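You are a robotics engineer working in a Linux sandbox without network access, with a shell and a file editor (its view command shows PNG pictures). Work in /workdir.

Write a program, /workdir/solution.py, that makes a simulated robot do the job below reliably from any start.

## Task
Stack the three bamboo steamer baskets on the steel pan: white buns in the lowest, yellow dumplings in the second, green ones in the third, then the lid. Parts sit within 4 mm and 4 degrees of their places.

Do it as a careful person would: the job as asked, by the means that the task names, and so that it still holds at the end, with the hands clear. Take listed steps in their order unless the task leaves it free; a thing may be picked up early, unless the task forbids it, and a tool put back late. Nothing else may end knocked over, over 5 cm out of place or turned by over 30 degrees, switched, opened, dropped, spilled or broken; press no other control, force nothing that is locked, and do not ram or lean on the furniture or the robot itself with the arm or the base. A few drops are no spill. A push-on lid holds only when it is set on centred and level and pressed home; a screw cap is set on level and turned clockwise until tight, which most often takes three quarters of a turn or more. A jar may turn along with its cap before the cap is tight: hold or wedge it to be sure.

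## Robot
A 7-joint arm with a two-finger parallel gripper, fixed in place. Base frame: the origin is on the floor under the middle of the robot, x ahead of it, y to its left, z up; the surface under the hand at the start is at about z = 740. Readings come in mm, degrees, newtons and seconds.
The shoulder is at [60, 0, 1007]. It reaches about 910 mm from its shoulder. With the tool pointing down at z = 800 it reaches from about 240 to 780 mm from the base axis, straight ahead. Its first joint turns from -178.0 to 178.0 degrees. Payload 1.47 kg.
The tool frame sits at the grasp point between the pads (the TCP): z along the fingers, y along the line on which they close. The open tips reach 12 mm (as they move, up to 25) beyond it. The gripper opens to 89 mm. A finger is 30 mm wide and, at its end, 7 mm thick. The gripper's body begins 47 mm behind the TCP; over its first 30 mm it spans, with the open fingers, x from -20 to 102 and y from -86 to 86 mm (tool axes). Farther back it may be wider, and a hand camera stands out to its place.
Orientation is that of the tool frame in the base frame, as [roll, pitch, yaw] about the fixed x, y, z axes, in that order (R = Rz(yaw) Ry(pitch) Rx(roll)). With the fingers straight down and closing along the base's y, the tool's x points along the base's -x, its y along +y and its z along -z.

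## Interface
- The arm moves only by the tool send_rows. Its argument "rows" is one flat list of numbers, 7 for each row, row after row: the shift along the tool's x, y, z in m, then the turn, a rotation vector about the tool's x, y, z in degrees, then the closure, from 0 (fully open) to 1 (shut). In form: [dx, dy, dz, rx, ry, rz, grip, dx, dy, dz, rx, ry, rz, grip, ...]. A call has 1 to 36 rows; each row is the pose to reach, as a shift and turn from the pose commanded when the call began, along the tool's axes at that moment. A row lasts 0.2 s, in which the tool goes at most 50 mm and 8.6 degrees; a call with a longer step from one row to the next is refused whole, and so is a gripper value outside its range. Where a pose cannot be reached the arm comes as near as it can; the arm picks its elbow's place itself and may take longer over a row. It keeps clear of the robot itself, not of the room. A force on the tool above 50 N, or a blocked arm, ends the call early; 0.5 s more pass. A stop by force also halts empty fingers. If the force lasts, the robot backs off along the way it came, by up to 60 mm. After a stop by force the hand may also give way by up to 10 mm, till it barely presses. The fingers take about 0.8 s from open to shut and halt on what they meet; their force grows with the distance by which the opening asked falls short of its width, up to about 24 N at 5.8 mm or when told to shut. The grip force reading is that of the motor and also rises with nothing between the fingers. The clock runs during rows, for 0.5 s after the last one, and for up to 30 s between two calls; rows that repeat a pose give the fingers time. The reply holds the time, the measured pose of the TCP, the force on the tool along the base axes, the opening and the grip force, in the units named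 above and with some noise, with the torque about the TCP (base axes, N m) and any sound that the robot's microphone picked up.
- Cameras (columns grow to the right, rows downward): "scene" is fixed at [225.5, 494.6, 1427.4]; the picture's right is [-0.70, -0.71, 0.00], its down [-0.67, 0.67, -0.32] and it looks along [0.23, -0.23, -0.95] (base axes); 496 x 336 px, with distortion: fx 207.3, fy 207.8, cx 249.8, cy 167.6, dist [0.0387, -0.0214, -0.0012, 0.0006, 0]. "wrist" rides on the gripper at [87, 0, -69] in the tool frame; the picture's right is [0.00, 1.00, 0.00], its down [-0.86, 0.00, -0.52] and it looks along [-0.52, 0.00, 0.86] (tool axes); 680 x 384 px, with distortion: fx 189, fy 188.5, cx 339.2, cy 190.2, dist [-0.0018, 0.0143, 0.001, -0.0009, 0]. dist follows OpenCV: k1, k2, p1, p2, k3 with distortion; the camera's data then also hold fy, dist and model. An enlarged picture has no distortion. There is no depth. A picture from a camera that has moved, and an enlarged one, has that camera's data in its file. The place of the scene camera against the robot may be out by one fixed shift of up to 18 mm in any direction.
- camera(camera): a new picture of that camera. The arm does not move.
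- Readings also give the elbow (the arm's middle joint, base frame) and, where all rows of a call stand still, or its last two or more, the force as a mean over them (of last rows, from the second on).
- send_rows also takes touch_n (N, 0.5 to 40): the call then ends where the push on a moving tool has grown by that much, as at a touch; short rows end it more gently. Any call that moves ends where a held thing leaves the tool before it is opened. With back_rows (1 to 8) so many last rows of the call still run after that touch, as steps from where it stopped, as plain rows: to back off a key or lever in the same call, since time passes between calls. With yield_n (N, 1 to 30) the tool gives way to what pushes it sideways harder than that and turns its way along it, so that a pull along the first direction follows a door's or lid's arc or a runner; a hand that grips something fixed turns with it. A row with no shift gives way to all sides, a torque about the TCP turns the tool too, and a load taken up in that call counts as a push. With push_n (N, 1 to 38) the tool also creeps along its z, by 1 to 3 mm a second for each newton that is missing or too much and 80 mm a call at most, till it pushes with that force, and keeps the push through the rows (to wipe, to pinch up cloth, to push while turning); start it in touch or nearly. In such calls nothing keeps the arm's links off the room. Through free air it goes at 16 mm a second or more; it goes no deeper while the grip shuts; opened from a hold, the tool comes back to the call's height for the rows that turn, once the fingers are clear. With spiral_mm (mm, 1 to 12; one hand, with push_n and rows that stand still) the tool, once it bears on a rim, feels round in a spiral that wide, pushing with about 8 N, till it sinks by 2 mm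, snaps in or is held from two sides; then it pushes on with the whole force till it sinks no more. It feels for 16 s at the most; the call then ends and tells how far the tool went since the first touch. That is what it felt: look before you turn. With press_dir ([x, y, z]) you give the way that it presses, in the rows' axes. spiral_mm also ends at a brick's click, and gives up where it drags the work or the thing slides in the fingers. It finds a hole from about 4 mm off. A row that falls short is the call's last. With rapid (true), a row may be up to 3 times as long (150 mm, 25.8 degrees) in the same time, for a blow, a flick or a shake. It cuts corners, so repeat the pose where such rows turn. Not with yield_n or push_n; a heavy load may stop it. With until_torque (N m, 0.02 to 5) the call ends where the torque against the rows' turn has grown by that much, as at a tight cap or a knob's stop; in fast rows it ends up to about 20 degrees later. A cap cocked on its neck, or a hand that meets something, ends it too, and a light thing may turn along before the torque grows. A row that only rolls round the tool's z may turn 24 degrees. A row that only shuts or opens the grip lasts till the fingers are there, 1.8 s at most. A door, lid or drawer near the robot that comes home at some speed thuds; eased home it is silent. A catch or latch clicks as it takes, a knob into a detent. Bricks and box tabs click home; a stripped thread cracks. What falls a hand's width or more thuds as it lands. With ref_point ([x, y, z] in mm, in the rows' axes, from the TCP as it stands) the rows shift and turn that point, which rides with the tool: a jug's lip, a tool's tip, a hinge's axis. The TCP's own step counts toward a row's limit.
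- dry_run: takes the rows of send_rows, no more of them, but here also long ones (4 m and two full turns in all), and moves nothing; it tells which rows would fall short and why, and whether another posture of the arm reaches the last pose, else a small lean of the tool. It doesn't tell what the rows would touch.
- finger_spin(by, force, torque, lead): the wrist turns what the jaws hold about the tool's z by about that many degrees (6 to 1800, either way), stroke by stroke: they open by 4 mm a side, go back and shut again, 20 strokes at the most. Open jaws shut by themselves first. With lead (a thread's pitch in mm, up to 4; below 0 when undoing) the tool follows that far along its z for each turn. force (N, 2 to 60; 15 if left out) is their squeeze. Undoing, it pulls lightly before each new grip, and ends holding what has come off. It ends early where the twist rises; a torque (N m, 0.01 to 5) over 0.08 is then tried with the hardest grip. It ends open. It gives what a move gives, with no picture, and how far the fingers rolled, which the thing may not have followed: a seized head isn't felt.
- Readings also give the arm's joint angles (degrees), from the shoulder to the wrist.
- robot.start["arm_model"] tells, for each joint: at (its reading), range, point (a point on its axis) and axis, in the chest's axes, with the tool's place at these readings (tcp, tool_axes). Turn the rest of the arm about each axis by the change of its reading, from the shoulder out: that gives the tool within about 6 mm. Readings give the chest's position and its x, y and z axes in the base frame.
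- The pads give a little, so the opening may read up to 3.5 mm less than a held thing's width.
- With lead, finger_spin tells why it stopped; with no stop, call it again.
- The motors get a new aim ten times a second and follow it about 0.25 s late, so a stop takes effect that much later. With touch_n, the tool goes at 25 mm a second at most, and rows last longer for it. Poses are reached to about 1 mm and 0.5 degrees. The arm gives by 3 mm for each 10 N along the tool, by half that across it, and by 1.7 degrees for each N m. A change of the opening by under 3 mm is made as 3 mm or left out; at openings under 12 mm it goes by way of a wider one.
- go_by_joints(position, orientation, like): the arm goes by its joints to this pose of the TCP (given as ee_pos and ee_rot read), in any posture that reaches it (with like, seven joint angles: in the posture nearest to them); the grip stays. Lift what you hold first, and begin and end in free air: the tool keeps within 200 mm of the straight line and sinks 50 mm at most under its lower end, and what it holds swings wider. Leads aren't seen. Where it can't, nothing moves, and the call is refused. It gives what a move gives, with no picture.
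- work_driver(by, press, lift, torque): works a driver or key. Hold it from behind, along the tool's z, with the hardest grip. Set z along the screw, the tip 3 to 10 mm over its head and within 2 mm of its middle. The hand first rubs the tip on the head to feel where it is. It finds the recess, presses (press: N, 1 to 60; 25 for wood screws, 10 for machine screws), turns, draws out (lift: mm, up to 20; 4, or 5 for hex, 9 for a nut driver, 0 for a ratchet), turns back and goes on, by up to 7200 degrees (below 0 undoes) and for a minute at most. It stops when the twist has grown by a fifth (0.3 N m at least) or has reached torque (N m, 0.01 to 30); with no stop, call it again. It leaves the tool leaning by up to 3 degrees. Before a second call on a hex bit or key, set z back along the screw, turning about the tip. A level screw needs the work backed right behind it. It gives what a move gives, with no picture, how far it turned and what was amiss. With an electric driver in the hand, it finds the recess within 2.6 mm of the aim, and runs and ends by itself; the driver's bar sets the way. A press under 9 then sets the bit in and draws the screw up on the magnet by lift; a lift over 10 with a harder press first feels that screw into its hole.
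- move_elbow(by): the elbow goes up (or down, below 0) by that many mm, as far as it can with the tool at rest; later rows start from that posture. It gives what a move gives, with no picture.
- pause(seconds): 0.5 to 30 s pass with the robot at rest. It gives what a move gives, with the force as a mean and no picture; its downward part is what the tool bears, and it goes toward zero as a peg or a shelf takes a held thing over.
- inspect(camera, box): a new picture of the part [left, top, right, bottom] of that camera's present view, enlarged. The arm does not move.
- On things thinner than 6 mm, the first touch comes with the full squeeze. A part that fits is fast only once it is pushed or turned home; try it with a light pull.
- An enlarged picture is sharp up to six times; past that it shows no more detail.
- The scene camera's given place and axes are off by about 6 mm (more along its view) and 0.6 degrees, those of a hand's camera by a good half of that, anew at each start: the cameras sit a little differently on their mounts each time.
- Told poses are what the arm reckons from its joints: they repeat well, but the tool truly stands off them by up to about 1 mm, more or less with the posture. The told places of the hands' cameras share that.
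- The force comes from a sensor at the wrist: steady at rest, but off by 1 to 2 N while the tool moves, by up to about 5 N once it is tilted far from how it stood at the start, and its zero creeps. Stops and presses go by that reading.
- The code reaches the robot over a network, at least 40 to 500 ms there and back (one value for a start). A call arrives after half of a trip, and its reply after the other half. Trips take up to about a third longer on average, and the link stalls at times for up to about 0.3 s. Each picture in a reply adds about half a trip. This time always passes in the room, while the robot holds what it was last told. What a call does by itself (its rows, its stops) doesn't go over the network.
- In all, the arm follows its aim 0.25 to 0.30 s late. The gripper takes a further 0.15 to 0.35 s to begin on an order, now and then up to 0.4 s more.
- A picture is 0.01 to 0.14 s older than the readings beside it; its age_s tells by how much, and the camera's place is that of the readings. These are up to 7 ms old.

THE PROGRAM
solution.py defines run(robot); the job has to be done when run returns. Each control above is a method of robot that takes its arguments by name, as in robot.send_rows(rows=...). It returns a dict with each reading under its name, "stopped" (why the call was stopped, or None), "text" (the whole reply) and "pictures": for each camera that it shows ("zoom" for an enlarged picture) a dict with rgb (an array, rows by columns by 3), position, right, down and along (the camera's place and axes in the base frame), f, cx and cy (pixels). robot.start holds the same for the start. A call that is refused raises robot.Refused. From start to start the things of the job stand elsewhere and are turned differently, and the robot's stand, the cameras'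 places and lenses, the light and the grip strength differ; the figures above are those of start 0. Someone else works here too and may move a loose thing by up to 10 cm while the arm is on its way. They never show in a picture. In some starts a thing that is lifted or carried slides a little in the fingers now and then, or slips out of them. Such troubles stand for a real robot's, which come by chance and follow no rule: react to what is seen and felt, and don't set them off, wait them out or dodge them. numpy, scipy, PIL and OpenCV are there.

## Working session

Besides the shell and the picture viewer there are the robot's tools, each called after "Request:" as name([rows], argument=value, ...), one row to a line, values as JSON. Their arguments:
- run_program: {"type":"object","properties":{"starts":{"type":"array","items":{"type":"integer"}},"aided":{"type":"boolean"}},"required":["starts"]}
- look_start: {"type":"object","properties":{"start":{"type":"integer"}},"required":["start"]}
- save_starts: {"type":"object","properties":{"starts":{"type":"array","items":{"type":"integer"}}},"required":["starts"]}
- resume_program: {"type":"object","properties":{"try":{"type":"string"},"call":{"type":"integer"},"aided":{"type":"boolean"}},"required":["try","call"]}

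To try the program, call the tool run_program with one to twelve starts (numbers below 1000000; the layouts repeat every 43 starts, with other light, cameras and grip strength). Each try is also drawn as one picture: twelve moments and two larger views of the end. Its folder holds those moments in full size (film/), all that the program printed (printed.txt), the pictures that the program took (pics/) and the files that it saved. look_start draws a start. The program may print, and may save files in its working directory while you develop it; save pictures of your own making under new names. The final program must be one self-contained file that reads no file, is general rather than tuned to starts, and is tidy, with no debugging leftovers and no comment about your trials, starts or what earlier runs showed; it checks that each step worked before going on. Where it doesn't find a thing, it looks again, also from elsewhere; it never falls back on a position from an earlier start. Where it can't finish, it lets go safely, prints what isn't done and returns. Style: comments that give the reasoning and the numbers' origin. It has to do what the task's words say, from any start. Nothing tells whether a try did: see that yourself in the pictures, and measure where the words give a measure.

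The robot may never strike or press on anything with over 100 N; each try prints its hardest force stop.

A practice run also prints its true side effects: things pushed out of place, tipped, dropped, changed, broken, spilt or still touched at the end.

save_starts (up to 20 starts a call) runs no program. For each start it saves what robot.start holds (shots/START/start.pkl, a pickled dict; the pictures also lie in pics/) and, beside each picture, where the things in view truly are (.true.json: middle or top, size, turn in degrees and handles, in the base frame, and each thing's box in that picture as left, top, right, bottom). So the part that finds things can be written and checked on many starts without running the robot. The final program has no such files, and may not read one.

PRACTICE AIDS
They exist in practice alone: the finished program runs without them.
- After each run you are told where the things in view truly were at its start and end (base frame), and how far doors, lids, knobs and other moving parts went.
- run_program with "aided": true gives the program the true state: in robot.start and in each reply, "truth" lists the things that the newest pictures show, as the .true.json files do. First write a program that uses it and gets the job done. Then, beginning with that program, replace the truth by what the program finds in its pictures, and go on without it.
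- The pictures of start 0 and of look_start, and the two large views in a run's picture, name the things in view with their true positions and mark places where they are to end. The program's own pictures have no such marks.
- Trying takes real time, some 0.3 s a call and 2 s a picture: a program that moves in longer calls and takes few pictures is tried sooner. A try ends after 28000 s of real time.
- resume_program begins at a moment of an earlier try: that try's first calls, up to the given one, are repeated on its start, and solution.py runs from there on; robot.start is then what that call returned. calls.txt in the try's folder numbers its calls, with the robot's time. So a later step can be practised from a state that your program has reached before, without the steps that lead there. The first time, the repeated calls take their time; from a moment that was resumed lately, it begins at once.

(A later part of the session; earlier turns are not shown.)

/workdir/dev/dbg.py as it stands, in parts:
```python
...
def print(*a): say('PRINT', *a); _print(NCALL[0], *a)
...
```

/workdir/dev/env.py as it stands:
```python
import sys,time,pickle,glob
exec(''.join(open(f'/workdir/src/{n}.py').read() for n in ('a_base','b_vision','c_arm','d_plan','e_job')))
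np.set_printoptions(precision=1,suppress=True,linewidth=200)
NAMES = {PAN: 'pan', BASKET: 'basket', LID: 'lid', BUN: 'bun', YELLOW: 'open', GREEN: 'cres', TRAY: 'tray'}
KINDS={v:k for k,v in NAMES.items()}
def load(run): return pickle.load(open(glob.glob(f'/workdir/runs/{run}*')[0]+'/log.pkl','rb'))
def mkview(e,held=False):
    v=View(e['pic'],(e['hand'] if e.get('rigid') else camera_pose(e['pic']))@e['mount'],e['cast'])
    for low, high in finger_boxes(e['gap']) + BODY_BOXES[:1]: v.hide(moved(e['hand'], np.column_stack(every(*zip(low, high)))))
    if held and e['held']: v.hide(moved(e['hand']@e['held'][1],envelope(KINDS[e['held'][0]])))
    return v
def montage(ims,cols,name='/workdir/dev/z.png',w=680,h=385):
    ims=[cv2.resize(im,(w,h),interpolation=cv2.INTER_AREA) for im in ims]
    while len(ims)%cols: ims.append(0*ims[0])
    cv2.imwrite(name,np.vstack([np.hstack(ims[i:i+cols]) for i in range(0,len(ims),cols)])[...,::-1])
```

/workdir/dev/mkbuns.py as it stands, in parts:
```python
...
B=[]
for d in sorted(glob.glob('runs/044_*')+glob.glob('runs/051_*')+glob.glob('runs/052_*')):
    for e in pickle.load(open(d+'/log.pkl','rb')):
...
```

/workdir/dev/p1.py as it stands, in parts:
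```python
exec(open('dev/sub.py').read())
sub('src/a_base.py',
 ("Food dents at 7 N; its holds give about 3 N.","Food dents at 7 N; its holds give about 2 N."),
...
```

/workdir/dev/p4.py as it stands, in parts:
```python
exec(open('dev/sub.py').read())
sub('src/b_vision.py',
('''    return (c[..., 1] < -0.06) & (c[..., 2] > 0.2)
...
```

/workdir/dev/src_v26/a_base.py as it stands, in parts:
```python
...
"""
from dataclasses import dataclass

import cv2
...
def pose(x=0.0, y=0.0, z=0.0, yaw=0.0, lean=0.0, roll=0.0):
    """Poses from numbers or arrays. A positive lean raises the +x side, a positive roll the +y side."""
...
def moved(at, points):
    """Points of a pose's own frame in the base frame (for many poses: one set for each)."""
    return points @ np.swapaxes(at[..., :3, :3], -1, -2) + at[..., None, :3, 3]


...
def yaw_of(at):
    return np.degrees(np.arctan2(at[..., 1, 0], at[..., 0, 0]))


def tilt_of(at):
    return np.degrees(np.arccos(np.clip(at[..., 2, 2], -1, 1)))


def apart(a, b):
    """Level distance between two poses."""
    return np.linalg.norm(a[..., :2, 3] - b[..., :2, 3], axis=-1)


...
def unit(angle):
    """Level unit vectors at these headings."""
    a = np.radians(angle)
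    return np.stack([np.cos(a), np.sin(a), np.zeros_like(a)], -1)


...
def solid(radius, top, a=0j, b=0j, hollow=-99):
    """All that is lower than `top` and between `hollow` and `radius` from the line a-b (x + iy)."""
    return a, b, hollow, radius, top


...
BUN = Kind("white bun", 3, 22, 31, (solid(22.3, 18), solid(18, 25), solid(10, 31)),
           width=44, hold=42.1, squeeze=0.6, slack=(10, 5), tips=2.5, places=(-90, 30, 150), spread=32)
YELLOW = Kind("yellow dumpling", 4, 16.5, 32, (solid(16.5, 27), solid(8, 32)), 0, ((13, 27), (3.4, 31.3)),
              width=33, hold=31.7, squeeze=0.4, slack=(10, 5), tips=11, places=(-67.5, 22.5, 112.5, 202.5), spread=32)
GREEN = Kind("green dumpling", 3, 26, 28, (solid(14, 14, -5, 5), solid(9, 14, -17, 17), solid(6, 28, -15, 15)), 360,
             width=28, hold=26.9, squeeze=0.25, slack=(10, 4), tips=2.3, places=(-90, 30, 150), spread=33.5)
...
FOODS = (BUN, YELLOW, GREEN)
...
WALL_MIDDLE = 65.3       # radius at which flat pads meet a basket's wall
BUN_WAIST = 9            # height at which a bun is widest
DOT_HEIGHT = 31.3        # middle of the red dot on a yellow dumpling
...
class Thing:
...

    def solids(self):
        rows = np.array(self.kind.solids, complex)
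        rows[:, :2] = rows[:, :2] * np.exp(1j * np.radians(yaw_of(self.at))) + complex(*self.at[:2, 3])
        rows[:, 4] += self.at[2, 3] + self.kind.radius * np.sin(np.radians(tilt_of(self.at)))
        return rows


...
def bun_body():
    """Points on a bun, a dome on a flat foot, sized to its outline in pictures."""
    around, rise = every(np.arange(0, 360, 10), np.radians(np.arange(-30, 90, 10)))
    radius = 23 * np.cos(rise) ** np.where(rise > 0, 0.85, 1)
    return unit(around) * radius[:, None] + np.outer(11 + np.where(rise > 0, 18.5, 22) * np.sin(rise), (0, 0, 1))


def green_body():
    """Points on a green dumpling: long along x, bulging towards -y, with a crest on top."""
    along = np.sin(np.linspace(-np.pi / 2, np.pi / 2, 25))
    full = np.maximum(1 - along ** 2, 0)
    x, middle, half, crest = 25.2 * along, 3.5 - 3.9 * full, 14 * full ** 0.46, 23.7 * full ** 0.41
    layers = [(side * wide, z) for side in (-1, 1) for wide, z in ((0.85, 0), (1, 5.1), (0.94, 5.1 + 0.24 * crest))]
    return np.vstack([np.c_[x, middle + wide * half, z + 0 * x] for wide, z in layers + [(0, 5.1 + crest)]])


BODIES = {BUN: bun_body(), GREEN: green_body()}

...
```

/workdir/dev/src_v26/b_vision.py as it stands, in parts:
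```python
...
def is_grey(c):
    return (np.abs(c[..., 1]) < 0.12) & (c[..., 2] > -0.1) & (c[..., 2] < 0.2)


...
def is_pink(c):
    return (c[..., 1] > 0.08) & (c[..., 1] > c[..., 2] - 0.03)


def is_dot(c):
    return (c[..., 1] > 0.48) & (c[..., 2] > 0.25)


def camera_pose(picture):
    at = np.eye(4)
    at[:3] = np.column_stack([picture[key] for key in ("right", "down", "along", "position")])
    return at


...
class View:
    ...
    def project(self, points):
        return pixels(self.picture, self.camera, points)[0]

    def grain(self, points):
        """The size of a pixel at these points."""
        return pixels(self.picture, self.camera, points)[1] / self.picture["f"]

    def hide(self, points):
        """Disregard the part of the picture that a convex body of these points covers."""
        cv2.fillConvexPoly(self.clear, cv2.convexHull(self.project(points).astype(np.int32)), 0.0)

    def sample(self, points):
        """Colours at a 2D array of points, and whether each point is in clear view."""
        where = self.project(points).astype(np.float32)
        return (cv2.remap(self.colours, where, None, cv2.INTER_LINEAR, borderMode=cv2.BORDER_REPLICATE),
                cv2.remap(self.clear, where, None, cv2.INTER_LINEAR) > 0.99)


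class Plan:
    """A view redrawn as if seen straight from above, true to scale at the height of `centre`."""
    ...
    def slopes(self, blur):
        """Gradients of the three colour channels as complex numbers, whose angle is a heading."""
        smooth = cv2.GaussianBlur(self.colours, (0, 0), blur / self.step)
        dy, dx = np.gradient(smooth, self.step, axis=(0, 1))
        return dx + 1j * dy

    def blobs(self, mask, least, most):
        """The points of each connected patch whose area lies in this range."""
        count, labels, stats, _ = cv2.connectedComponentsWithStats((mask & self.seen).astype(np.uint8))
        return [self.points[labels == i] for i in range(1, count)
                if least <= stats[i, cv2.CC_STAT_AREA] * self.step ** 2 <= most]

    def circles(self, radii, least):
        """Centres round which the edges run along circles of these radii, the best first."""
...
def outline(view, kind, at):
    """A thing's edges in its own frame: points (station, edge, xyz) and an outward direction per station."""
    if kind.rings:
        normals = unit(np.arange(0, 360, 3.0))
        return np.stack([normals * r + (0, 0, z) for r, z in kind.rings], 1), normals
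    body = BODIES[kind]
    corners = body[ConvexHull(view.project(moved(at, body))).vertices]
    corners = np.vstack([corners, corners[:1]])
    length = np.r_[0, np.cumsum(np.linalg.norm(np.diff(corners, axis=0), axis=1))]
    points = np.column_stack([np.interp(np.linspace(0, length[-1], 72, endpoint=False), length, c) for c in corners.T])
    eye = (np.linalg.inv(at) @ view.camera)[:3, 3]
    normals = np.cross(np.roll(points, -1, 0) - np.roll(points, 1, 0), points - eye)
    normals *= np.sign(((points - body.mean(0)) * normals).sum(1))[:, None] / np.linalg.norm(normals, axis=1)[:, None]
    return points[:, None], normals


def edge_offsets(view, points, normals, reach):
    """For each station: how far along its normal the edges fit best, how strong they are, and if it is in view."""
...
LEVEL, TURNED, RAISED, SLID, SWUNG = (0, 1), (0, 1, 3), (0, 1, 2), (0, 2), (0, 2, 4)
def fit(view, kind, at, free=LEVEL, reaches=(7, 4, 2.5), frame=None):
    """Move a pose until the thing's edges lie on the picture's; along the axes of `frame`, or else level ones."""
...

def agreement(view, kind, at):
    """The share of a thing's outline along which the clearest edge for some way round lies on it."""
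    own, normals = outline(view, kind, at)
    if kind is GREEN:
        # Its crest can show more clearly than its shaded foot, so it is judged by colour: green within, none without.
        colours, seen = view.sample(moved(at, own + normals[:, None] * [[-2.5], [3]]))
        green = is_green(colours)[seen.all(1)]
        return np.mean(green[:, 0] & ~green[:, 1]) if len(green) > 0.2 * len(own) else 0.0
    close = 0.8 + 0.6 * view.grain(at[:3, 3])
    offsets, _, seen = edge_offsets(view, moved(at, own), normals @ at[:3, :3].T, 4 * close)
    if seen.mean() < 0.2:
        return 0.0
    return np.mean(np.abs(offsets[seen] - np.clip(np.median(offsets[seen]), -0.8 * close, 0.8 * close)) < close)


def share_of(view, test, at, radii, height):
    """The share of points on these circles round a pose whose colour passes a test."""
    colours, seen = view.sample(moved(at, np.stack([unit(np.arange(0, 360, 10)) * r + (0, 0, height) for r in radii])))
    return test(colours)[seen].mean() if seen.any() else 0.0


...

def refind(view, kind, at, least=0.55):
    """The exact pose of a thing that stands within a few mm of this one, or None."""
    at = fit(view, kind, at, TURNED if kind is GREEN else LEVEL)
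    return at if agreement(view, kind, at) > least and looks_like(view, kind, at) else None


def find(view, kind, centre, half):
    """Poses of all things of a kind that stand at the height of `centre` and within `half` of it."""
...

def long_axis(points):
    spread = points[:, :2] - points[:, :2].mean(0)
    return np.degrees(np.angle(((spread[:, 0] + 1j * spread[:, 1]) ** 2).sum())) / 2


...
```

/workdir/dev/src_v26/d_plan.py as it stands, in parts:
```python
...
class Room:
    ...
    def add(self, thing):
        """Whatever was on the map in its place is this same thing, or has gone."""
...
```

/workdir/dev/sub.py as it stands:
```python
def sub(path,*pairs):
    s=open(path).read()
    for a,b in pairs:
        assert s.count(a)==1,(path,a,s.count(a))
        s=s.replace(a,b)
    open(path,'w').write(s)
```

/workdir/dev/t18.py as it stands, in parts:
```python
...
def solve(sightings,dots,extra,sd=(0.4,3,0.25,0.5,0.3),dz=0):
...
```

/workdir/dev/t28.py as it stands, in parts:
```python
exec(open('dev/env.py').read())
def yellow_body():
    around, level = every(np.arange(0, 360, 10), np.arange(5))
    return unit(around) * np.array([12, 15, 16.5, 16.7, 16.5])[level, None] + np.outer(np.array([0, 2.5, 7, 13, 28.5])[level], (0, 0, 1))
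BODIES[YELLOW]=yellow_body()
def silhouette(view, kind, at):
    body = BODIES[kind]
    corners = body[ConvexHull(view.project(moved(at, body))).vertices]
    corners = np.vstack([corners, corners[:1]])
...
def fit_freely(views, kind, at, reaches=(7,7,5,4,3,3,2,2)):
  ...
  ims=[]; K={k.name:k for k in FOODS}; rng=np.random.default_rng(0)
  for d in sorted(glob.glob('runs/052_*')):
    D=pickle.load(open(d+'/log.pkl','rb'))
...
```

View /workdir/dev/z.png

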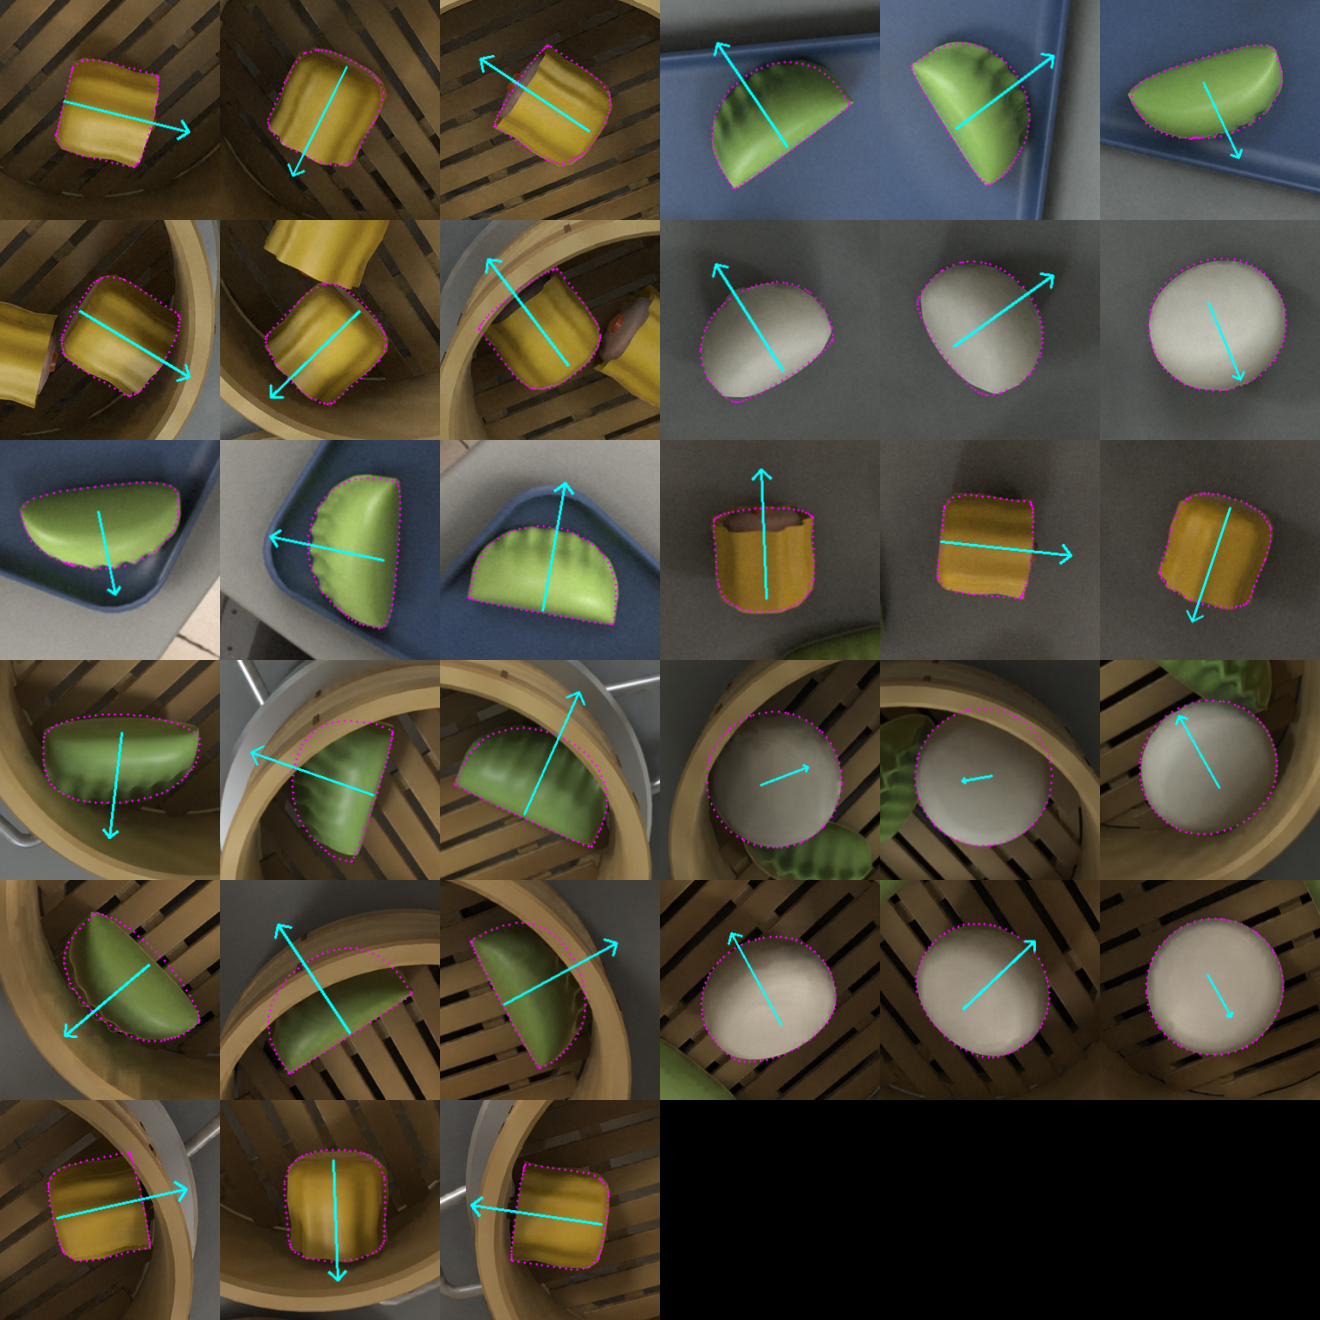

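```bash
cd /workdir; cat > dev/t29.py <<'E'
exec(open('dev/env.py').read())
B=pickle.load(open('dev/B.pkl','rb'))
def knob(view,at):
    # radial slope round the knob
    P=Plan(view,moved(at,np.array([[0,0,30.]]))[0],14,0.5); s=P.slopes(0.6)[...,0]
    r=np.hypot(P.x,P.y); 
    inner=np.abs(s)[(r<8)&P.seen]
    g=P.colours[...,0]; dog=cv2.GaussianBlur(g,(0,0),0.8/.5)-cv2.GaussianBlur(g,(0,0),2.0/.5)
    return np.std(dog[(r<8)&P.seen])*100, np.percentile(inner,80)*100
R=[]
for run,who,e,T in B:
    v=mkview(e)
    for t in T:
        z=t['centre'][2]-15.5 if t['tilt']<3 else (797 if t['centre'][2]>800 else 751 if t['centre'][2]>764 else 742)
        at=pose(*t['centre'][:2],z)
        if who=='check_hold': at=e['hand']@e['held'][1]
        else: at=fit(v,BUN,at)
        if not v.sample(moved(at,np.array([[0,0,30.]]))[None])[1].all(): continue
        R.append((who,t['tilt']>60,*knob(v,at),agreement(v,BUN,at),v.grain(at[:3,3]),run,e['call'],t['tilt']))
for who in sorted({r[0] for r in R}):
    for top in (0,1):
        X=np.array([r[2:6] for r in R if r[0]==who and r[1]==top])
        if len(X): print(who,top,len(X),np.percentile(X,[0,5,50,95,100],axis=0).T.round(2).tolist())
for r in R:
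    if r[1]: print(r[0],np.round(r[2:6],2).tolist(),r[6:])
for r in sorted([r for r in R if not r[1]],key=lambda r:r[2])[:12]: print('low',r[0],np.round(r[2:6],2).tolist(),r[6:])
E
python3 dev/t29.py
```

```text
exp 0 7 [[2.37, 2.42, 3.5, 3.77, 3.78], [4.16, 4.24, 5.54, 6.05, 6.06], [1.0, 1.0, 1.0, 1.0, 1.0], [0.99, 0.99, 1.01, 1.19, 1.19]]
exp 1 12 [[0.34, 0.35, 0.52, 2.65, 3.58], [0.99, 1.02, 2.59, 4.19, 4.81], [0.56, 0.59, 0.79, 0.92, 0.93], [0.32, 0.32, 0.32, 0.99, 1.06]]
notice_food 0 193 [[2.21, 2.48, 3.3, 4.13, 4.43], [3.97, 4.37, 5.44, 6.39, 6.77], [1.0, 1.0, 1.0, 1.0, 1.0], [0.86, 0.87, 0.93, 0.96, 1.01]]
review 0 185 [[3.27, 3.77, 4.71, 5.8, 6.1], [5.25, 5.76, 6.93, 8.47, 8.97], [0.92, 0.96, 0.99, 1.0, 1.0], [0.78, 0.78, 0.81, 0.83, 0.83]]
review 1 4 [[0.42, 0.43, 0.53, 0.66, 0.67], [2.09, 2.13, 2.34, 2.6, 2.64], [0.97, 0.97, 0.98, 1.0, 1.0], [0.8, 0.8, 0.8, 0.8, 0.8]]
take 0 64 [[2.32, 2.79, 3.95, 6.4, 7.09], [5.05, 5.85, 7.54, 11.28, 12.37], [0.94, 0.96, 1.0, 1.0, 1.0], [0.21, 0.21, 0.22, 0.25, 0.26]]
review [0.5, 2.09, 1.0, 0.8] ('051_start37', 93, 148)
review [0.42, 2.35, 0.97, 0.8] ('051_start37', 145, 148)
review [0.67, 2.64, 0.97, 0.8] ('051_start37', 175, 148)
review [0.56, 2.32, 0.99, 0.8] ('051_start37', 177, 148)
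exp [0.61, 2.61, 0.76, 1.06] ('052_start19', None, 125)
exp [3.58, 4.81, 0.56, 0.32] ('052_start19', None, 125)
exp [1.9, 2.87, 0.68, 0.32] ('052_start19', None, 125)
exp [0.58, 2.57, 0.82, 0.32] ('052_start19', None, 125)
exp [0.46, 3.67, 0.89, 0.9] ('052_start31', None, 159)
exp [0.41, 3.01, 0.82, 0.32] ('052_start31', None, 159)
exp [0.35, 2.28, 0.61, 0.32] ('052_start31', None, 159)
exp [0.64, 3.63, 0.92, 0.32] ('052_start31', None, 159)
exp [0.34, 0.99, 0.82, 0.94] ('052_start32', None, 148)
exp [0.66, 1.1, 0.61, 0.33] ('052_start32', None, 148)
exp [0.42, 1.25, 0.67, 0.32] ('052_start32', None, 148)
exp [0.36, 1.06, 0.93, 0.32] ('052_start32', None, 148)
low notice_food [2.21, 3.97, 1.0, 0.95] ('051_start34', 81, 0)
low notice_food [2.24, 4.19, 1.0, 0.95] ('051_start34', 6, 0)
low notice_food [2.25, 4.12, 1.0, 0.98] ('044_start23', 5, 0)
low notice_food [2.29, 4.32, 1.0, 0.95] ('051_start34', 51, 0)
low take [2.32, 5.05, 0.99, 0.22] ('051_start31', 105, 0)
low notice_food [2.36, 4.71, 1.0, 0.96] ('051_start27', 6, 0)
low exp [2.37, 4.16, 1.0, 0.99] ('052_start23', None, 0)
low notice_food [2.37, 4.09, 1.0, 0.89] ('044_start23', 5, 0)
low notice_food [2.42, 4.68, 1.0, 0.96] ('051_start27', 80, 0)
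low notice_food [2.43, 4.29, 1.0, 0.96] ('044_start23', 5, 0)
low notice_food [2.44, 4.72, 1.0, 0.96] ('051_start27', 108, 0)
low notice_food [2.44, 4.79, 1.0, 0.94] ('044_start12', 54, 0)
```

```bash
cd /workdir; cat > /tmp/ed.py <<'E'
exec(open('dev/sub.py').read())
sub('src/a_base.py',
('from dataclasses import dataclass\n','from contextlib import suppress\nfrom dataclasses import dataclass\n'),
('''    def solids(self):
        rows =''','''    def middle(self):
        return moved(self.at, np.array([[0, 0, self.kind.height / 2]]))[0]

    def toppled(self):
        """Food that neither stands on its foot nor is held within 12 degrees of that."""
        return self.kind in FOODS and tilt_of(self.at) > 12

    def solids(self):
        if self.toppled():
            x, y, z = self.middle()
            return np.array([solid(self.kind.radius + 2, z + self.kind.radius, x + 1j * y, x + 1j * y)], complex)
        rows ='''),
('''def green_body():''','''def yellow_body():
    """Points on a yellow dumpling's wrapper, a cup with a rounded foot."""
    ring = unit(np.arange(0, 360, 10))
    return np.vstack([ring * r + (0, 0, z) for r, z in ((12, 0), (15, 2.5), (16.5, 7), (16.7, 13), (16.5, 28.5))])


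def green_body():'''),
('BODIES = {BUN: bun_body(), GREEN','BODIES = {BUN: bun_body(), YELLOW: yellow_body(), GREEN'),
("BUN_WAIST = 9 ","LID_TOP = 28             # top of the lid's weave over its foot\nBUN_WAIST = 9 "),
)
sub('src/b_vision.py',
('''def is_dot(c):''','''def is_yellow(c):
    return (c[..., 1] > 0.05) & (c[..., 2] > 0.75) | is_pink(c)


def is_dot(c):'''),
('''def camera_pose(picture):''','''FOOD_COLOURS = {BUN: is_grey, YELLOW: is_yellow, GREEN: is_green}


def camera_pose(picture):'''),
('''    if kind.rings:
        normals = unit(np.arange(0, 360, 3.0))
        return np.stack([normals * r + (0, 0, z) for r, z in kind.rings], 1), normals
    body = BODIES[kind]
''','''    if not kind.rings or Thing(kind, at).toppled():
        return silhouette(view, kind, at)
    normals = unit(np.arange(0, 360, 3.0))
    return np.stack([normals * r + (0, 0, z) for r, z in kind.rings], 1), normals


def silhouette(view, kind, at):
    """The line at which a piece of food ends in a view, laid out as `outline` does."""
    body = BODIES[kind]
'''),
('''def agreement(view, kind, at):''','''def fit_freely(views, kind, at):
    """Shift and turn a piece of food any way until its outline lies on edges in all views. Gives their strength too."""
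    for reach in (7, 7, 5, 4, 3, 3, 2, 2):
        middle, rows = Thing(kind, at).middle(), []
        for view in views:
            own, normals = silhouette(view, kind, at)
            points, normals = moved(at, own), normals @ at[:3, :3].T
            offsets, strength, seen = edge_offsets(view, points, normals, reach)
            # How far each station moves outwards for a mm along, and a degree about, each axis.
            rows.append(np.c_[normals, np.radians(np.cross(points[:, 0] - middle, normals)), offsets, strength * seen])
        rates, (offsets, strength) = np.vstack(rows)[:, :6], np.vstack(rows)[:, 6:].T
        step = np.zeros(6)
        for _ in range(4):
            weighted = rates.T * strength / (1 + ((rates @ step - offsets) * 4 / reach) ** 2)
            step = np.linalg.solve(weighted @ rates + np.diag([0.05] * 3 + [0.005] * 3), weighted @ offsets)
        at = pose(*middle + step[:3], step[5], -step[4], step[3]) @ pose(*-middle) @ at
    return at, np.mean(strength / (1 + ((rates @ step - offsets) / 0.6) ** 2))


def agreement(view, kind, at):'''),
('''def refind(view, kind, at, least=0.55):
    """The exact pose of a thing that stands within a few mm of this one, or None."""
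    at = fit(view, kind, at, TURNED if kind is GREEN else LEVEL)
''','''def shows_knot(view, at):
    """Whether a bun's pleats and knot are on top. They vary the brightness by over 2 %, its foot by under 0.7 %."""
    plan = Plan(view, at[:3, 3] + (0, 0, BUN.height - 1), 14, 0.5)
    fine, coarse = (cv2.GaussianBlur(plan.colours[..., 0], (0, 0), blur / plan.step) for blur in (0.8, 2))
    return np.std((fine - coarse)[np.hypot(plan.x, plan.y) < 8]) > 0.012


def refind(view, kind, at, least=0.55):
    """The exact pose of a thing that stands upright within a few mm of this one, or None."""
    at = fit(view, kind, at, TURNED if kind is GREEN else LEVEL)
    if kind is BUN and not shows_knot(view, at):
        return None
'''),
('''def long_axis(points):''','''def patches(view, kind, centre, half):
    """The middles of all patches with the colour and size of this food, whichever way up it may be."""
    plan = Plan(view, np.add(centre, (0, 0, kind.height / 2)), half + kind.radius, 1.0)

    def opened(image, size):
        return cv2.morphologyEx(image, cv2.MORPH_OPEN, cv2.getStructuringElement(cv2.MORPH_ELLIPSE, (size, size)))
    mask = FOOD_COLOURS[kind](plan.colours)
    if kind is BUN:
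        # The counter is grey as well, but a bun is brighter than what lies round it.
        bright = np.ascontiguousarray(plan.colours[..., 0])
        mask &= bright - opened(bright, 61) > 0.15
    return [blob.mean(0) for blob in plan.blobs(opened(mask.astype(np.uint8), 13) > 0, 300, 4000)]


def find_any_way_up(views, kind, point):
    """The pose of the piece of food whose middle is about at a point, or None if there is no such piece."""
    fits = [fit_freely(views, kind, pose(*point, yaw, 0, roll) @ pose(z=-kind.height / 2))
            for yaw in range(0, 360, 30) for roll in (0, 100, -130)]
    at = max(fits, key=lambda found: found[1])[0]
    within = pose(*Thing(kind, at).middle())
    colour = np.median([share_of(view, FOOD_COLOURS[kind], within, (3, 7), 0) for view in views])
    return at if colour > 0.6 and np.median([agreement(view, kind, at) for view in views]) > 0.55 else None


def long_axis(points):'''),
)
E
python3 /tmp/ed.py
cat > dev/t30.py <<'E'
exec(open('dev/env.py').read())
K={k.name:k for k in FOODS}; rng=np.random.default_rng(0)
for d in sorted(glob.glob('runs/052_*')):
    D=pickle.load(open(d+'/log.pkl','rb'))
    for i in sorted({e['i'] for e in D}):
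        E=[e for e in D if e['i']==i]; kind=K[E[0]['kind']]; t=E[0]['t']; c=np.array(t['centre'],float)
        v=mkview(E[0]); base=np.r_[c[:2],c[2]-16]
        P=patches(v,kind,base,150); F=find(v,kind,base,30)
        p=min(P,key=lambda p:np.linalg.norm(p-c)) if P else None
        s=f"{kind.name[:6]} {t['tilt']} where {E[0]['where']} patches {len(P)} off {p-c if P else None} upright {sum(apart(f,pose(*c))<15 for f in F)}"
        if len(E)==4 and P:
            views=[mkview(e) for e in E[1:]]; t0=time.time(); at=find_any_way_up(views,kind,p)
            s+=' none' if at is None else ' fit %.0f %s ag %s %.1fs'%(tilt_of(at),Thing(kind,at).middle()-c,np.array([agreement(v,kind,at) for v in views])*100,time.time()-t0)
            s+=' false '+str([find_any_way_up(views,k,p+o) is not None for k,o in ((BUN,(40,0,0)),(BUN,(0,-40,0)),(YELLOW,(-40,0,0)))])
        print(s)
E
python3 dev/t30.py
```

```text
white  0 where 0 patches 5 off [-0.2  0.  -0.5] upright 1
yellow 0 where 1 patches 1 off [-0.2  0.3  0. ] upright 1
yellow 90 where 2 patches 2 off [ 4.4 -6.9  0. ] upright 0 fit 97 [0.9 1.2 1.2] ag [94.4 79.2 73.6] 1.0s false [False, False, False]
green  119 where 0 patches 3 off [-4.   0.6 -2. ] upright 1 fit 119 [0.3 0.7 1.3] ag [100. 100. 100.] 1.0s false [False, False, False]
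yellow 90 where 2 patches 2 off [ 2.2 -7.7  0. ] upright 0 fit 93 [0.1 0.5 2.2] ag [86.1 91.7 79.2] 1.0s false [False, False, False]
white  0 where 0 patches 4 off [-1.3 -0.6 -0.5] upright 1
white  125 where 1 patches 6 off [-3.3  1.3 -0.5] upright 0 fit 120 [0.3 0.1 1.1] ag [ 84.7  94.4 100. ] 1.0s false [False, False, False]
white  0 where 0 patches 4 off [-0.3  0.5 -0.5] upright 1
green  0 where 1 patches 1 off [ 1.3 -2.2 -2. ] upright 1
white  0 where 2 patches 5 off [ 1.7  0.1 -0.5] upright 1
green  119 where 0 patches 2 off [ 3.6 -0.8 -2. ] upright 1 fit 118 [-0.2 -0.1  1.7] ag [100. 100. 100.] 1.1s false [False, False, False]
yellow 0 where 1 patches 1 off [-0.4 -0.2  0. ] upright 1
yellow 0 where 0 patches 3 off [-0.6 -0.4  0. ] upright 1
yellow 90 where 1 patches 2 off [ 0.  -0.3  0. ] upright 0 fit 92 [-0.2  0.   1.1] ag [ 87.5 100.   88.9] 1.0s false [False, False, False]
white  0 where 2 patches 6 off [ 1.6  0.2 -0.5] upright 1
yellow 0 where 0 patches 4 off [-0.3 -0.1  0. ] upright 1
green  0 where 1 patches 1 off [-0.3 -1.1 -2. ] upright 1
green  93 where 2 patches 2 off [ 0.1 -1.6 -2. ] upright 0 fit 91 [-0.5 -0.9  0.7] ag [83.3 79.2 95.8] 1.0s false [False, False, False]
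white  159 where 1 patches 6 off [-0.8  1.3 -0.5] upright 0 fit 155 [-0.5  0.3  1.3] ag [73.6 61.1 88.9] 1.1s false [False, False, False]
white  0 where 0 patches 5 off [-0.2 -0.6 -0.5] upright 1
green  119 where 1 patches 1 off [-3.  -4.4 -2. ] upright 1 fit 106 [-1.1 -1.5 -2.9] ag [65.3 56.9 69.4] 1.0s false [False, False, False]
green  0 where 2 patches 2 off [-1.4 -1.  -2. ] upright 1
white  0 where 0 patches 6 off [-0.  -0.  -0.5] upright 1
white  148 where 1 patches 7 off [-3.4  2.1 -0.5] upright 0 fit 140 [-0.2  0.2  0.7] ag [84.7 87.5 90.3] 1.0s false [False, False, False]
yellow 90 where 2 patches 2 off [2.4 1.9 0. ] upright 0 fit 93 [0.3 0.3 1.7] ag [73.6 91.7 84.7] 1.0s false [False, False, False]
yellow 90 where 0 patches 4 off [-0.5 -0.2  0. ] upright 0
green  0 where 2 patches 3 off [-1.3 -0.6 -2. ] upright 1
```

```bash
cd /workdir; cat > dev/t31.py <<'E'
exec(open('dev/env.py').read())
K={k.name:k for k in FOODS}; ims=[]
for d in sorted(glob.glob('runs/052_*')):
    D=pickle.load(open(d+'/log.pkl','rb'))
    for i in sorted({e['i'] for e in D}):
        E=[e for e in D if e['i']==i]; kind=K[E[0]['kind']]; t=E[0]['t']; c=np.array(t['centre'],float)
        if kind is GREEN or (t['tilt']<3 and E[0]['where']==0): continue
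        v=mkview(E[0]); base=np.r_[c[:2],c[2]-16]
        plan=Plan(v,c,130,1.); w=v.project(plan.points).astype(np.float32); im=cv2.remap(v.picture['rgb'],w,None,cv2.INTER_LINEAR)
        if kind is BUN:
            b=np.ascontiguousarray(plan.colours[...,0]); f=(b-cv2.morphologyEx(b,cv2.MORPH_OPEN,cv2.getStructuringElement(2,(61,61))))*is_grey(plan.colours)
        else: f=(plan.colours[...,2]-.3)
        f=cv2.applyColorMap(np.clip(f*255,0,255).astype(np.uint8),cv2.COLORMAP_JET)[...,::-1].copy()
        for p in patches(v,kind,base,110): cv2.circle(im,tuple((p-c+130)[:2].round().astype(int).tolist()),4,(255,0,255),-1)
        ims+=[im,f]
montage(ims,6,w=230,h=230)
E
python3 dev/t31.py
```

```text
(no output)
```

View /workdir/dev/z.png

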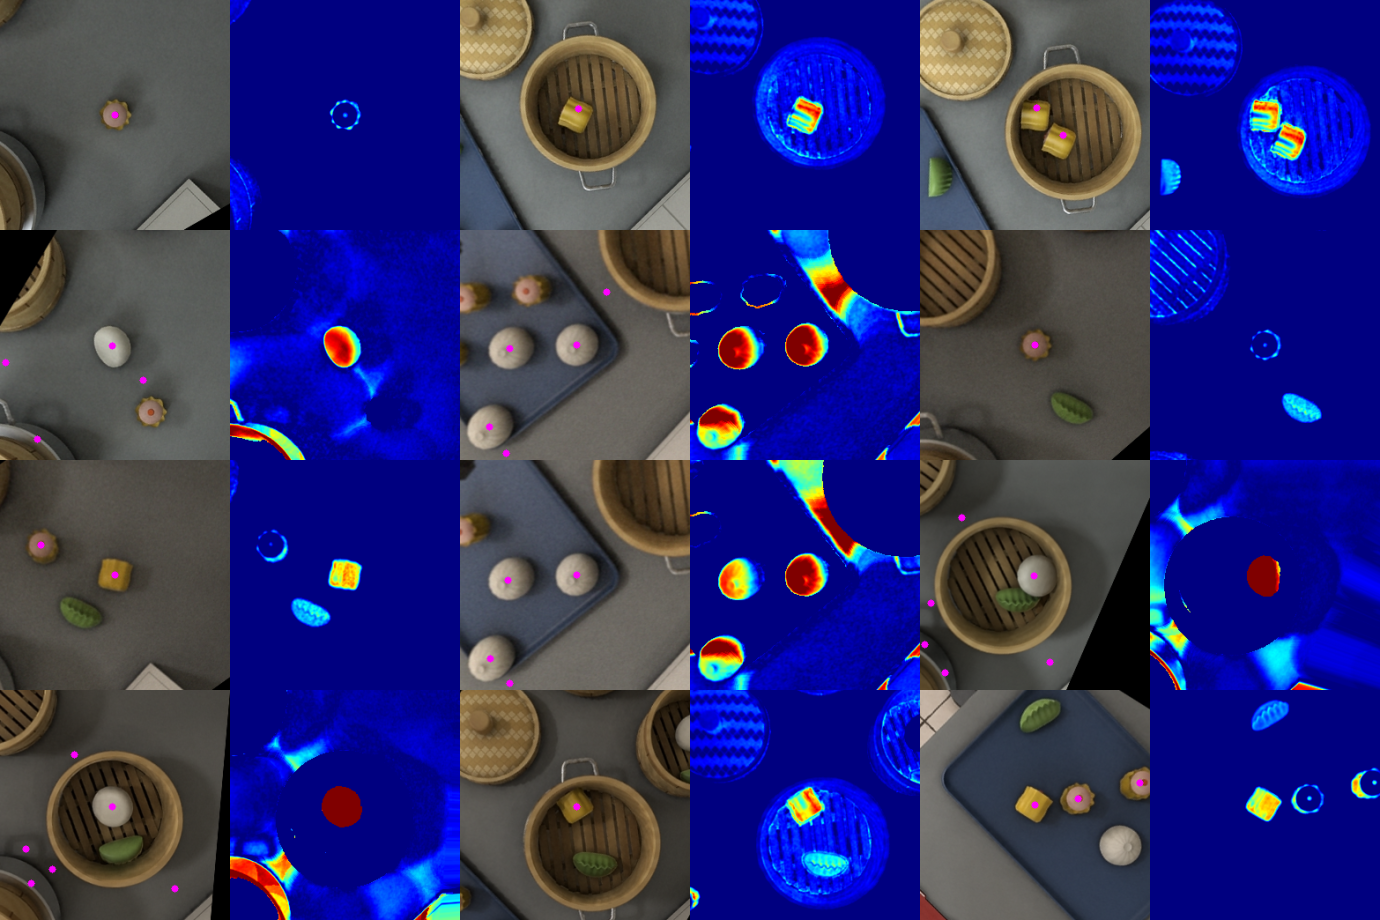

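```bash
cd /workdir; cat > dev/t32.py <<'E'
exec(open('dev/env.py').read())
K={k.name:k for k in FOODS}
def rough(view,at,z,rx,ry):
    plan=Plan(view,at[:3,3]+(0,0,z),20,0.5); g=plan.colours[...,0]
    dog=cv2.GaussianBlur(g,(0,0),1.6)-cv2.GaussianBlur(g,(0,0),4)
    own=(plan.x+1j*plan.y)*np.exp(-1j*np.radians(yaw_of(at)))
    return np.std(dog[np.hypot(own.real/rx,own.imag/ry)<1])*100
def edge(view,at):
    own,n=outline(view,GREEN,at); o,s,seen=edge_offsets(view,moved(at,own),n@at[:3,:3].T,3); o=np.abs(o-np.median(o))[seen]; return np.mean(np.minimum(o,2))
for d in sorted(glob.glob('runs/052_*')):
    for e in pickle.load(open(d+'/log.pkl','rb')):
        if e['turn'] is not None: continue
        kind=K[e['kind']]; t=e['t']; c=np.array(t['centre'],float); v=mkview(e)
        if kind is GREEN:
            z=797 if c[2]>800 else 751 if c[2]>764 else 742
            for f in find(v,kind,(*c[:2],z),150): print('green',t['tilt'] if apart(f,pose(*c))<15 else '-','%.2f %.2f edge %.2f'%(rough(v,f,25,8,8),rough(v,f,26,14,4),edge(v,f)))
        if kind is BUN:
            plan=Plan(v,c,170,1.)
            out=[]
            for least in (.15,.2,.25,.3,.35):
                P=[p for p in plan.circles((18,20.5,23),least) if share_of(v,is_grey,pose(*p),(4,9,13),0)>.8]
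                tr=np.array([u['centre'] for u in e['truth'] if 'bun' in u['name']])
                out.append((int(any(np.linalg.norm(p-c)<8 for p in P)),sum(np.linalg.norm(tr[:,:2]-p[:2],axis=1).min()>25 for p in P)))
            print('bun',t['tilt'],np.array(out).tolist())
R={}
for d in sorted(glob.glob('runs/044_*')+glob.glob('runs/051_*')):
    n=0
    for e in pickle.load(open(d+'/log.pkl','rb'))[::-1]:
        who=e['who'][-2]
        if who not in('take','review','notice_food') or not e['truth']: continue
        T=[t for t in e['truth'] if 'cres' in t['name'] and t['tilt']<3]
        if who=='review': T=[t for t in T if t['centre'][2]>850 and not any('lid' in u['name'] and u['centre'][2]>830 for u in e['truth'])]
        elif who=='notice_food': T=[t for t in T if t['centre'][2]<770]; n+=1; T=T if n<4 else []
        else: T=[t for t in T if np.linalg.norm(np.array(e['args'][0])-t['centre'])<9]
        if not T: continue
        v=mkview(e)
        for t in T:
            f=fit(v,GREEN,pose(*t['centre'][:2],t['centre'][2]-14,t['yaw']),TURNED)
            R.setdefault(who,[]).append((rough(v,f,25,8,8),rough(v,f,26,14,4),edge(v,f)))
for k,X in R.items(): print(k,len(X),np.percentile(X,[0,5,50,95,100],axis=0).T.round(2).tolist())
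E
python3 dev/t32.py
```

```text
bun 0 [[1, 8], [1, 4], [1, 3], [1, 1], [1, 0]]
green - 6.50 7.14 edge 0.09
green 119 1.26 1.11 edge 0.38
green - 7.86 8.72 edge 0.15
bun 0 [[1, 7], [1, 2], [1, 1], [1, 0], [1, 0]]
bun 125 [[1, 12], [1, 8], [1, 3], [1, 2], [1, 2]]
bun 0 [[1, 9], [1, 4], [1, 1], [1, 0], [1, 0]]
green 0 5.56 6.01 edge 0.25
bun 0 [[1, 16], [1, 10], [1, 4], [1, 3], [1, 2]]
green - 3.17 2.35 edge 0.04
green 119 1.16 0.76 edge 0.32
bun 0 [[1, 12], [1, 10], [1, 3], [1, 1], [1, 1]]
green 0 8.84 9.42 edge 0.40
bun 159 [[1, 22], [1, 14], [1, 6], [1, 3], [1, 0]]
bun 0 [[1, 8], [1, 4], [1, 3], [1, 1], [1, 0]]
green 119 2.32 1.66 edge 0.63
green 0 7.24 8.41 edge 0.28
bun 0 [[1, 8], [1, 4], [1, 4], [1, 3], [1, 2]]
bun 148 [[1, 20], [1, 10], [1, 3], [1, 2], [1, 1]]
green 0 8.62 10.92 edge 0.13
green - 8.45 9.46 edge 0.30
review 180 [[7.01, 7.55, 8.66, 9.98, 10.95], [7.91, 8.45, 10.56, 12.28, 12.98], [0.13, 0.14, 0.23, 0.36, 0.48]]
take 60 [[4.61, 5.01, 6.77, 9.44, 10.77], [4.8, 5.33, 7.4, 10.58, 11.6], [0.1, 0.11, 0.14, 0.19, 0.2]]
notice_food 120 [[4.12, 5.06, 6.72, 8.62, 9.78], [3.59, 4.18, 6.76, 8.73, 10.56], [0.02, 0.04, 0.11, 0.21, 0.22]]
```

```bash
cd /workdir; cat > /tmp/ed.py <<'E'
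exec(open('dev/sub.py').read())
s=open('src/b_vision.py').read()
a=s.index('def shows_knot'); b=s.index('def refind')
s=s[:a]+'''def shows_pleats(view, kind, at):
    """Whether a bun or a green dumpling has its pleats on top: the outline alone is much the same upside down."""
    plan = Plan(view, at[:3, 3] + (0, 0, kind.height - 2), 14, 0.5)
    fine, coarse = (cv2.GaussianBlur(plan.colours[..., 0], (0, 0), blur / plan.step) for blur in (0.8, 2))
    # Measured ripple in brightness: a bun's knot over 2.2 %, else under 0.7; a crest over 4 %, else under 2.4.
    return np.std((fine - coarse)[np.hypot(plan.x, plan.y) < 8]) > (0.013 if kind is BUN else 0.031)


'''+s[b:]
a=s.index('def patches'); b=s.index('def find_any_way_up')
s=s[:a]+'''def patches(view, kind, centre, half):
    """The middles of all patches with the colour and size of this food, whichever way up it may be."""
    plan = Plan(view, np.add(centre, (0, 0, kind.height / 2)), half + kind.radius, 1.0)
    if kind is BUN:
        # It is as grey as the counter, but nearly round from every side.
        return [point for point in plan.circles((18, 20.5, 23), 0.33)
                if share_of(view, is_grey, pose(*point), (4, 9, 13), 0) > 0.8]
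    mask = cv2.medianBlur(FOOD_COLOURS[kind](plan.colours).astype(np.uint8), 7)
    # Peaks of the distance from the patch's border tell pieces apart that touch.
    depth = cv2.GaussianBlur(cv2.distanceTransform(mask * plan.seen, cv2.DIST_L2, 5), (0, 0), 2)
    return list(plan.points[(depth >= cv2.dilate(depth, np.ones((31, 31), np.uint8))) & (depth > 6)])


'''+s[b:]
open('src/b_vision.py','w').write(s)
sub('src/b_vision.py',
('''    if kind is BUN and not shows_knot(view, at):''','''    if kind in (BUN, GREEN) and not shows_pleats(view, kind, at):'''),
('(c[..., 2] > 0.75) | is_pink','(c[..., 2] > 0.6) | is_pink'))
E
python3 /tmp/ed.py; python3 dev/t30.py
```

```text
white  0 where 0 patches 3 off [-1.   1.  -0.5] upright 1
yellow 0 where 1 patches 1 off [-0.5  0.5  0. ] upright 1
yellow 90 where 2 patches 2 off [3.5 0.5 0. ] upright 0 fit 91 [-0.3  0.8  0.7] ag [100.   91.7  80.6] 0.9s false [False, False, False]
green  119 where 0 patches 3 off [-3.  0. -2.] upright 0 fit 120 [0.3 0.7 1.1] ag [100. 100. 100.] 1.0s false [False, False, False]
yellow 90 where 2 patches 3 off [ 6.5 -5.5  0. ] upright 0 fit 93 [0.1 0.5 2. ] ag [86.1 94.4 76.4] 1.0s false [False, False, False]
white  0 where 0 patches 4 off [-2.   1.  -0.5] upright 1
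white  125 where 1 patches 3 off [-5.   2.  -0.5] upright 0 fit 120 [0.3 0.1 1.2] ag [ 83.3  94.4 100. ] 1.2s false [False, False, False]
white  0 where 0 patches 3 off [-2.   0.  -0.5] upright 1
green  0 where 1 patches 1 off [ 0. -2. -2.] upright 1
white  0 where 2 patches 5 off [-2.   2.  -0.5] upright 1
green  119 where 0 patches 2 off [ 2. -1. -2.] upright 0 fit 118 [-0.2 -0.1  1.7] ag [100. 100. 100.] 1.0s false [False, False, False]
yellow 0 where 1 patches 1 off [-0.5 -0.5  0. ] upright 1
yellow 0 where 0 patches 3 off [-0.5 -0.5  0. ] upright 1
yellow 90 where 1 patches 2 off [-0.5 -0.5  0. ] upright 0 fit 93 [-0.2  0.   1.1] ag [ 87.5 100.   90.3] 1.0s false [False, False, False]
white  0 where 2 patches 4 off [-2.   2.  -0.5] upright 1
yellow 0 where 0 patches 5 off [-0.5 -0.5  0. ] upright 1
green  0 where 1 patches 1 off [ 1.  0. -2.] upright 1
green  93 where 2 patches 2 off [ 1.  1. -2.] upright 0 fit 91 [-0.5 -0.9  0.7] ag [83.3 79.2 95.8] 1.1s false [False, False, False]
white  159 where 1 patches 3 off [ 1.   2.  -0.5] upright 0 fit 28 [ 3.8 -0.1 10. ] ag [76.4 68.1 93.1] 1.1s false [False, False, False]
white  0 where 0 patches 4 off [-2.  -1.  -0.5] upright 1
green  119 where 1 patches 1 off [-3. -2. -2.] upright 0 fit 106 [-1.  -1.5 -2.9] ag [65.3 56.9 69.4] 1.1s false [False, False, False]
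green  0 where 2 patches 2 off [-2.  0. -2.] upright 1
white  0 where 0 patches 5 off [-2.  -1.  -0.5] upright 1
white  148 where 1 patches 2 off [-4.   2.  -0.5] upright 0 fit 140 [-0.2  0.2  0.7] ag [87.5 87.5 91.7] 1.1s false [False, False, False]
yellow 90 where 2 patches 2 off [-0.5  1.5  0. ] upright 0 fit 93 [0.3 0.3 1.8] ag [76.4 93.1 83.3] 1.1s false [False, False, False]
yellow 90 where 0 patches 5 off [-1.5 -1.5  0. ] upright 0
green  0 where 2 patches 3 off [-2.  0. -2.] upright 1
```

```bash
cd /workdir; cat > /tmp/ed.py <<'E'
exec(open('dev/sub.py').read())
sub('src/b_vision.py',
('''    def hide(self, points):
        """Disregard the part of the picture that a convex body of these points covers."""
        cv2.fillConvexPoly(self.clear, cv2.convexHull(self.project(points).astype(np.int32)), 0.0)
''','''    def cover(self, points):
        """The part of the picture that a convex body of these points covers."""
        border = cv2.convexHull(self.project(points).astype(np.int32))
        return cv2.fillConvexPoly(np.zeros_like(self.clear), border, 1.0)

    def hide(self, points):
        self.clear *= 1 - self.cover(points)
'''),
('at[:3, 3] + (0, 0, kind.height - 2), 14, 0.5)','at[:3, 3] + at[:3, 2] * (kind.height - 2), 14, 0.5)'),
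('''    fits = [fit_freely(views, kind, pose(*point, yaw, 0, roll) @ pose(z=-kind.height / 2))
            for yaw in range(0, 360, 30) for roll in (0, 100, -130)]
    at = max(fits, key=lambda found: found[1])[0]
''','''    def merit(found):
        at, strength = found
        if kind is BUN and tilt_of(at) < 60 and not any(shows_pleats(view, kind, at) for view in views):
            return 0
        # It rests on something, most likely on the floor, which lies half its height under the point.
        hovers = moved(at, BODIES[kind])[:, 2].min() - point[2] + kind.height / 2
        return strength * (1 - min(abs(hovers) / 100, 0.15))
    at = max((fit_freely(views, kind, pose(*point, yaw, 0, roll) @ pose(z=-kind.height / 2))
              for yaw in range(0, 360, 30) for roll in (0, 100, -130)), key=merit)[0]
'''))
sub('dev/t30.py',
("views=[mkview(e) for e in E[1:]]; t0","""views=[mkview(e) for e in E[1:]]; B=[u for u in E[0]['truth'] if 'basket' in u['name'] and np.linalg.norm(u['centre'][:2]-c[:2])<62]
            for v in views:
                for u in B: v.clear*=v.cover(np.array(u['centre'])+(0,0,28.5)+62*unit(np.arange(0,360,10)))
            p[2]=(B[0]['centre'][2]-28.5+11 if B else 742)+kind.height/2; t0"""),("        print(s)","        if t['tilt']>3: print(s)"))
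E
python3 /tmp/ed.py; python3 dev/t30.py
```

```text
yellow 90 where 2 patches 2 off [3.5 0.5 0. ] upright 0 fit 91 [-0.3  0.8  0.6] ag [100.   93.1  81.9] 1.0s false [False, False, False]
green  119 where 0 patches 3 off [-3.  0. -2.] upright 0 fit 120 [0.3 0.7 1.1] ag [100. 100. 100.] 1.0s false [False, False, False]
yellow 90 where 2 patches 3 off [ 6.5 -5.5  0. ] upright 0 fit 91 [-0.   0.5  2.1] ag [88.5 91.7 95.5] 1.0s false [False, False, False]
white  125 where 1 patches 3 off [-5.   2.  -0.5] upright 0 fit 120 [0.3 0.1 1.2] ag [ 81.9  94.4 100. ] 1.1s false [False, False, False]
green  119 where 0 patches 2 off [ 2. -1. -2.] upright 0 fit 118 [-0.2 -0.1  1.7] ag [100. 100. 100.] 1.0s false [False, False, False]
yellow 90 where 1 patches 2 off [-0.5 -0.5  0. ] upright 0 fit 92 [-0.2  0.   1.2] ag [88.9 97.2 88.9] 1.1s false [False, False, False]
green  93 where 2 patches 2 off [ 1.  1. -2.] upright 0 fit 91 [-0.6 -0.9  0.5] ag [ 84.7 100.  100. ] 1.0s false [False, False, False]
white  159 where 1 patches 3 off [ 1.   2.  -0.5] upright 0 fit 155 [-0.4  0.3  1.4] ag [98.  91.1 94.4] 1.1s false [False, False, False]
green  119 where 1 patches 1 off [-3. -2. -2.] upright 0 fit 121 [-0.4  0.7  0.2] ag [ 69.4 100.   93.8] 1.0s false [False, False, False]
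white  148 where 1 patches 2 off [-4.   2.  -0.5] upright 0 fit 140 [-0.2  0.2  0.7] ag [87.5 87.5 90.3] 1.1s false [False, False, False]
yellow 90 where 2 patches 2 off [-0.5  1.5  0. ] upright 0 fit 93 [0.3 0.3 1.6] ag [90.9 91.7 89.6] 1.0s false [False, False, False]
yellow 90 where 0 patches 5 off [-1.5 -1.5  0. ] upright 0
```

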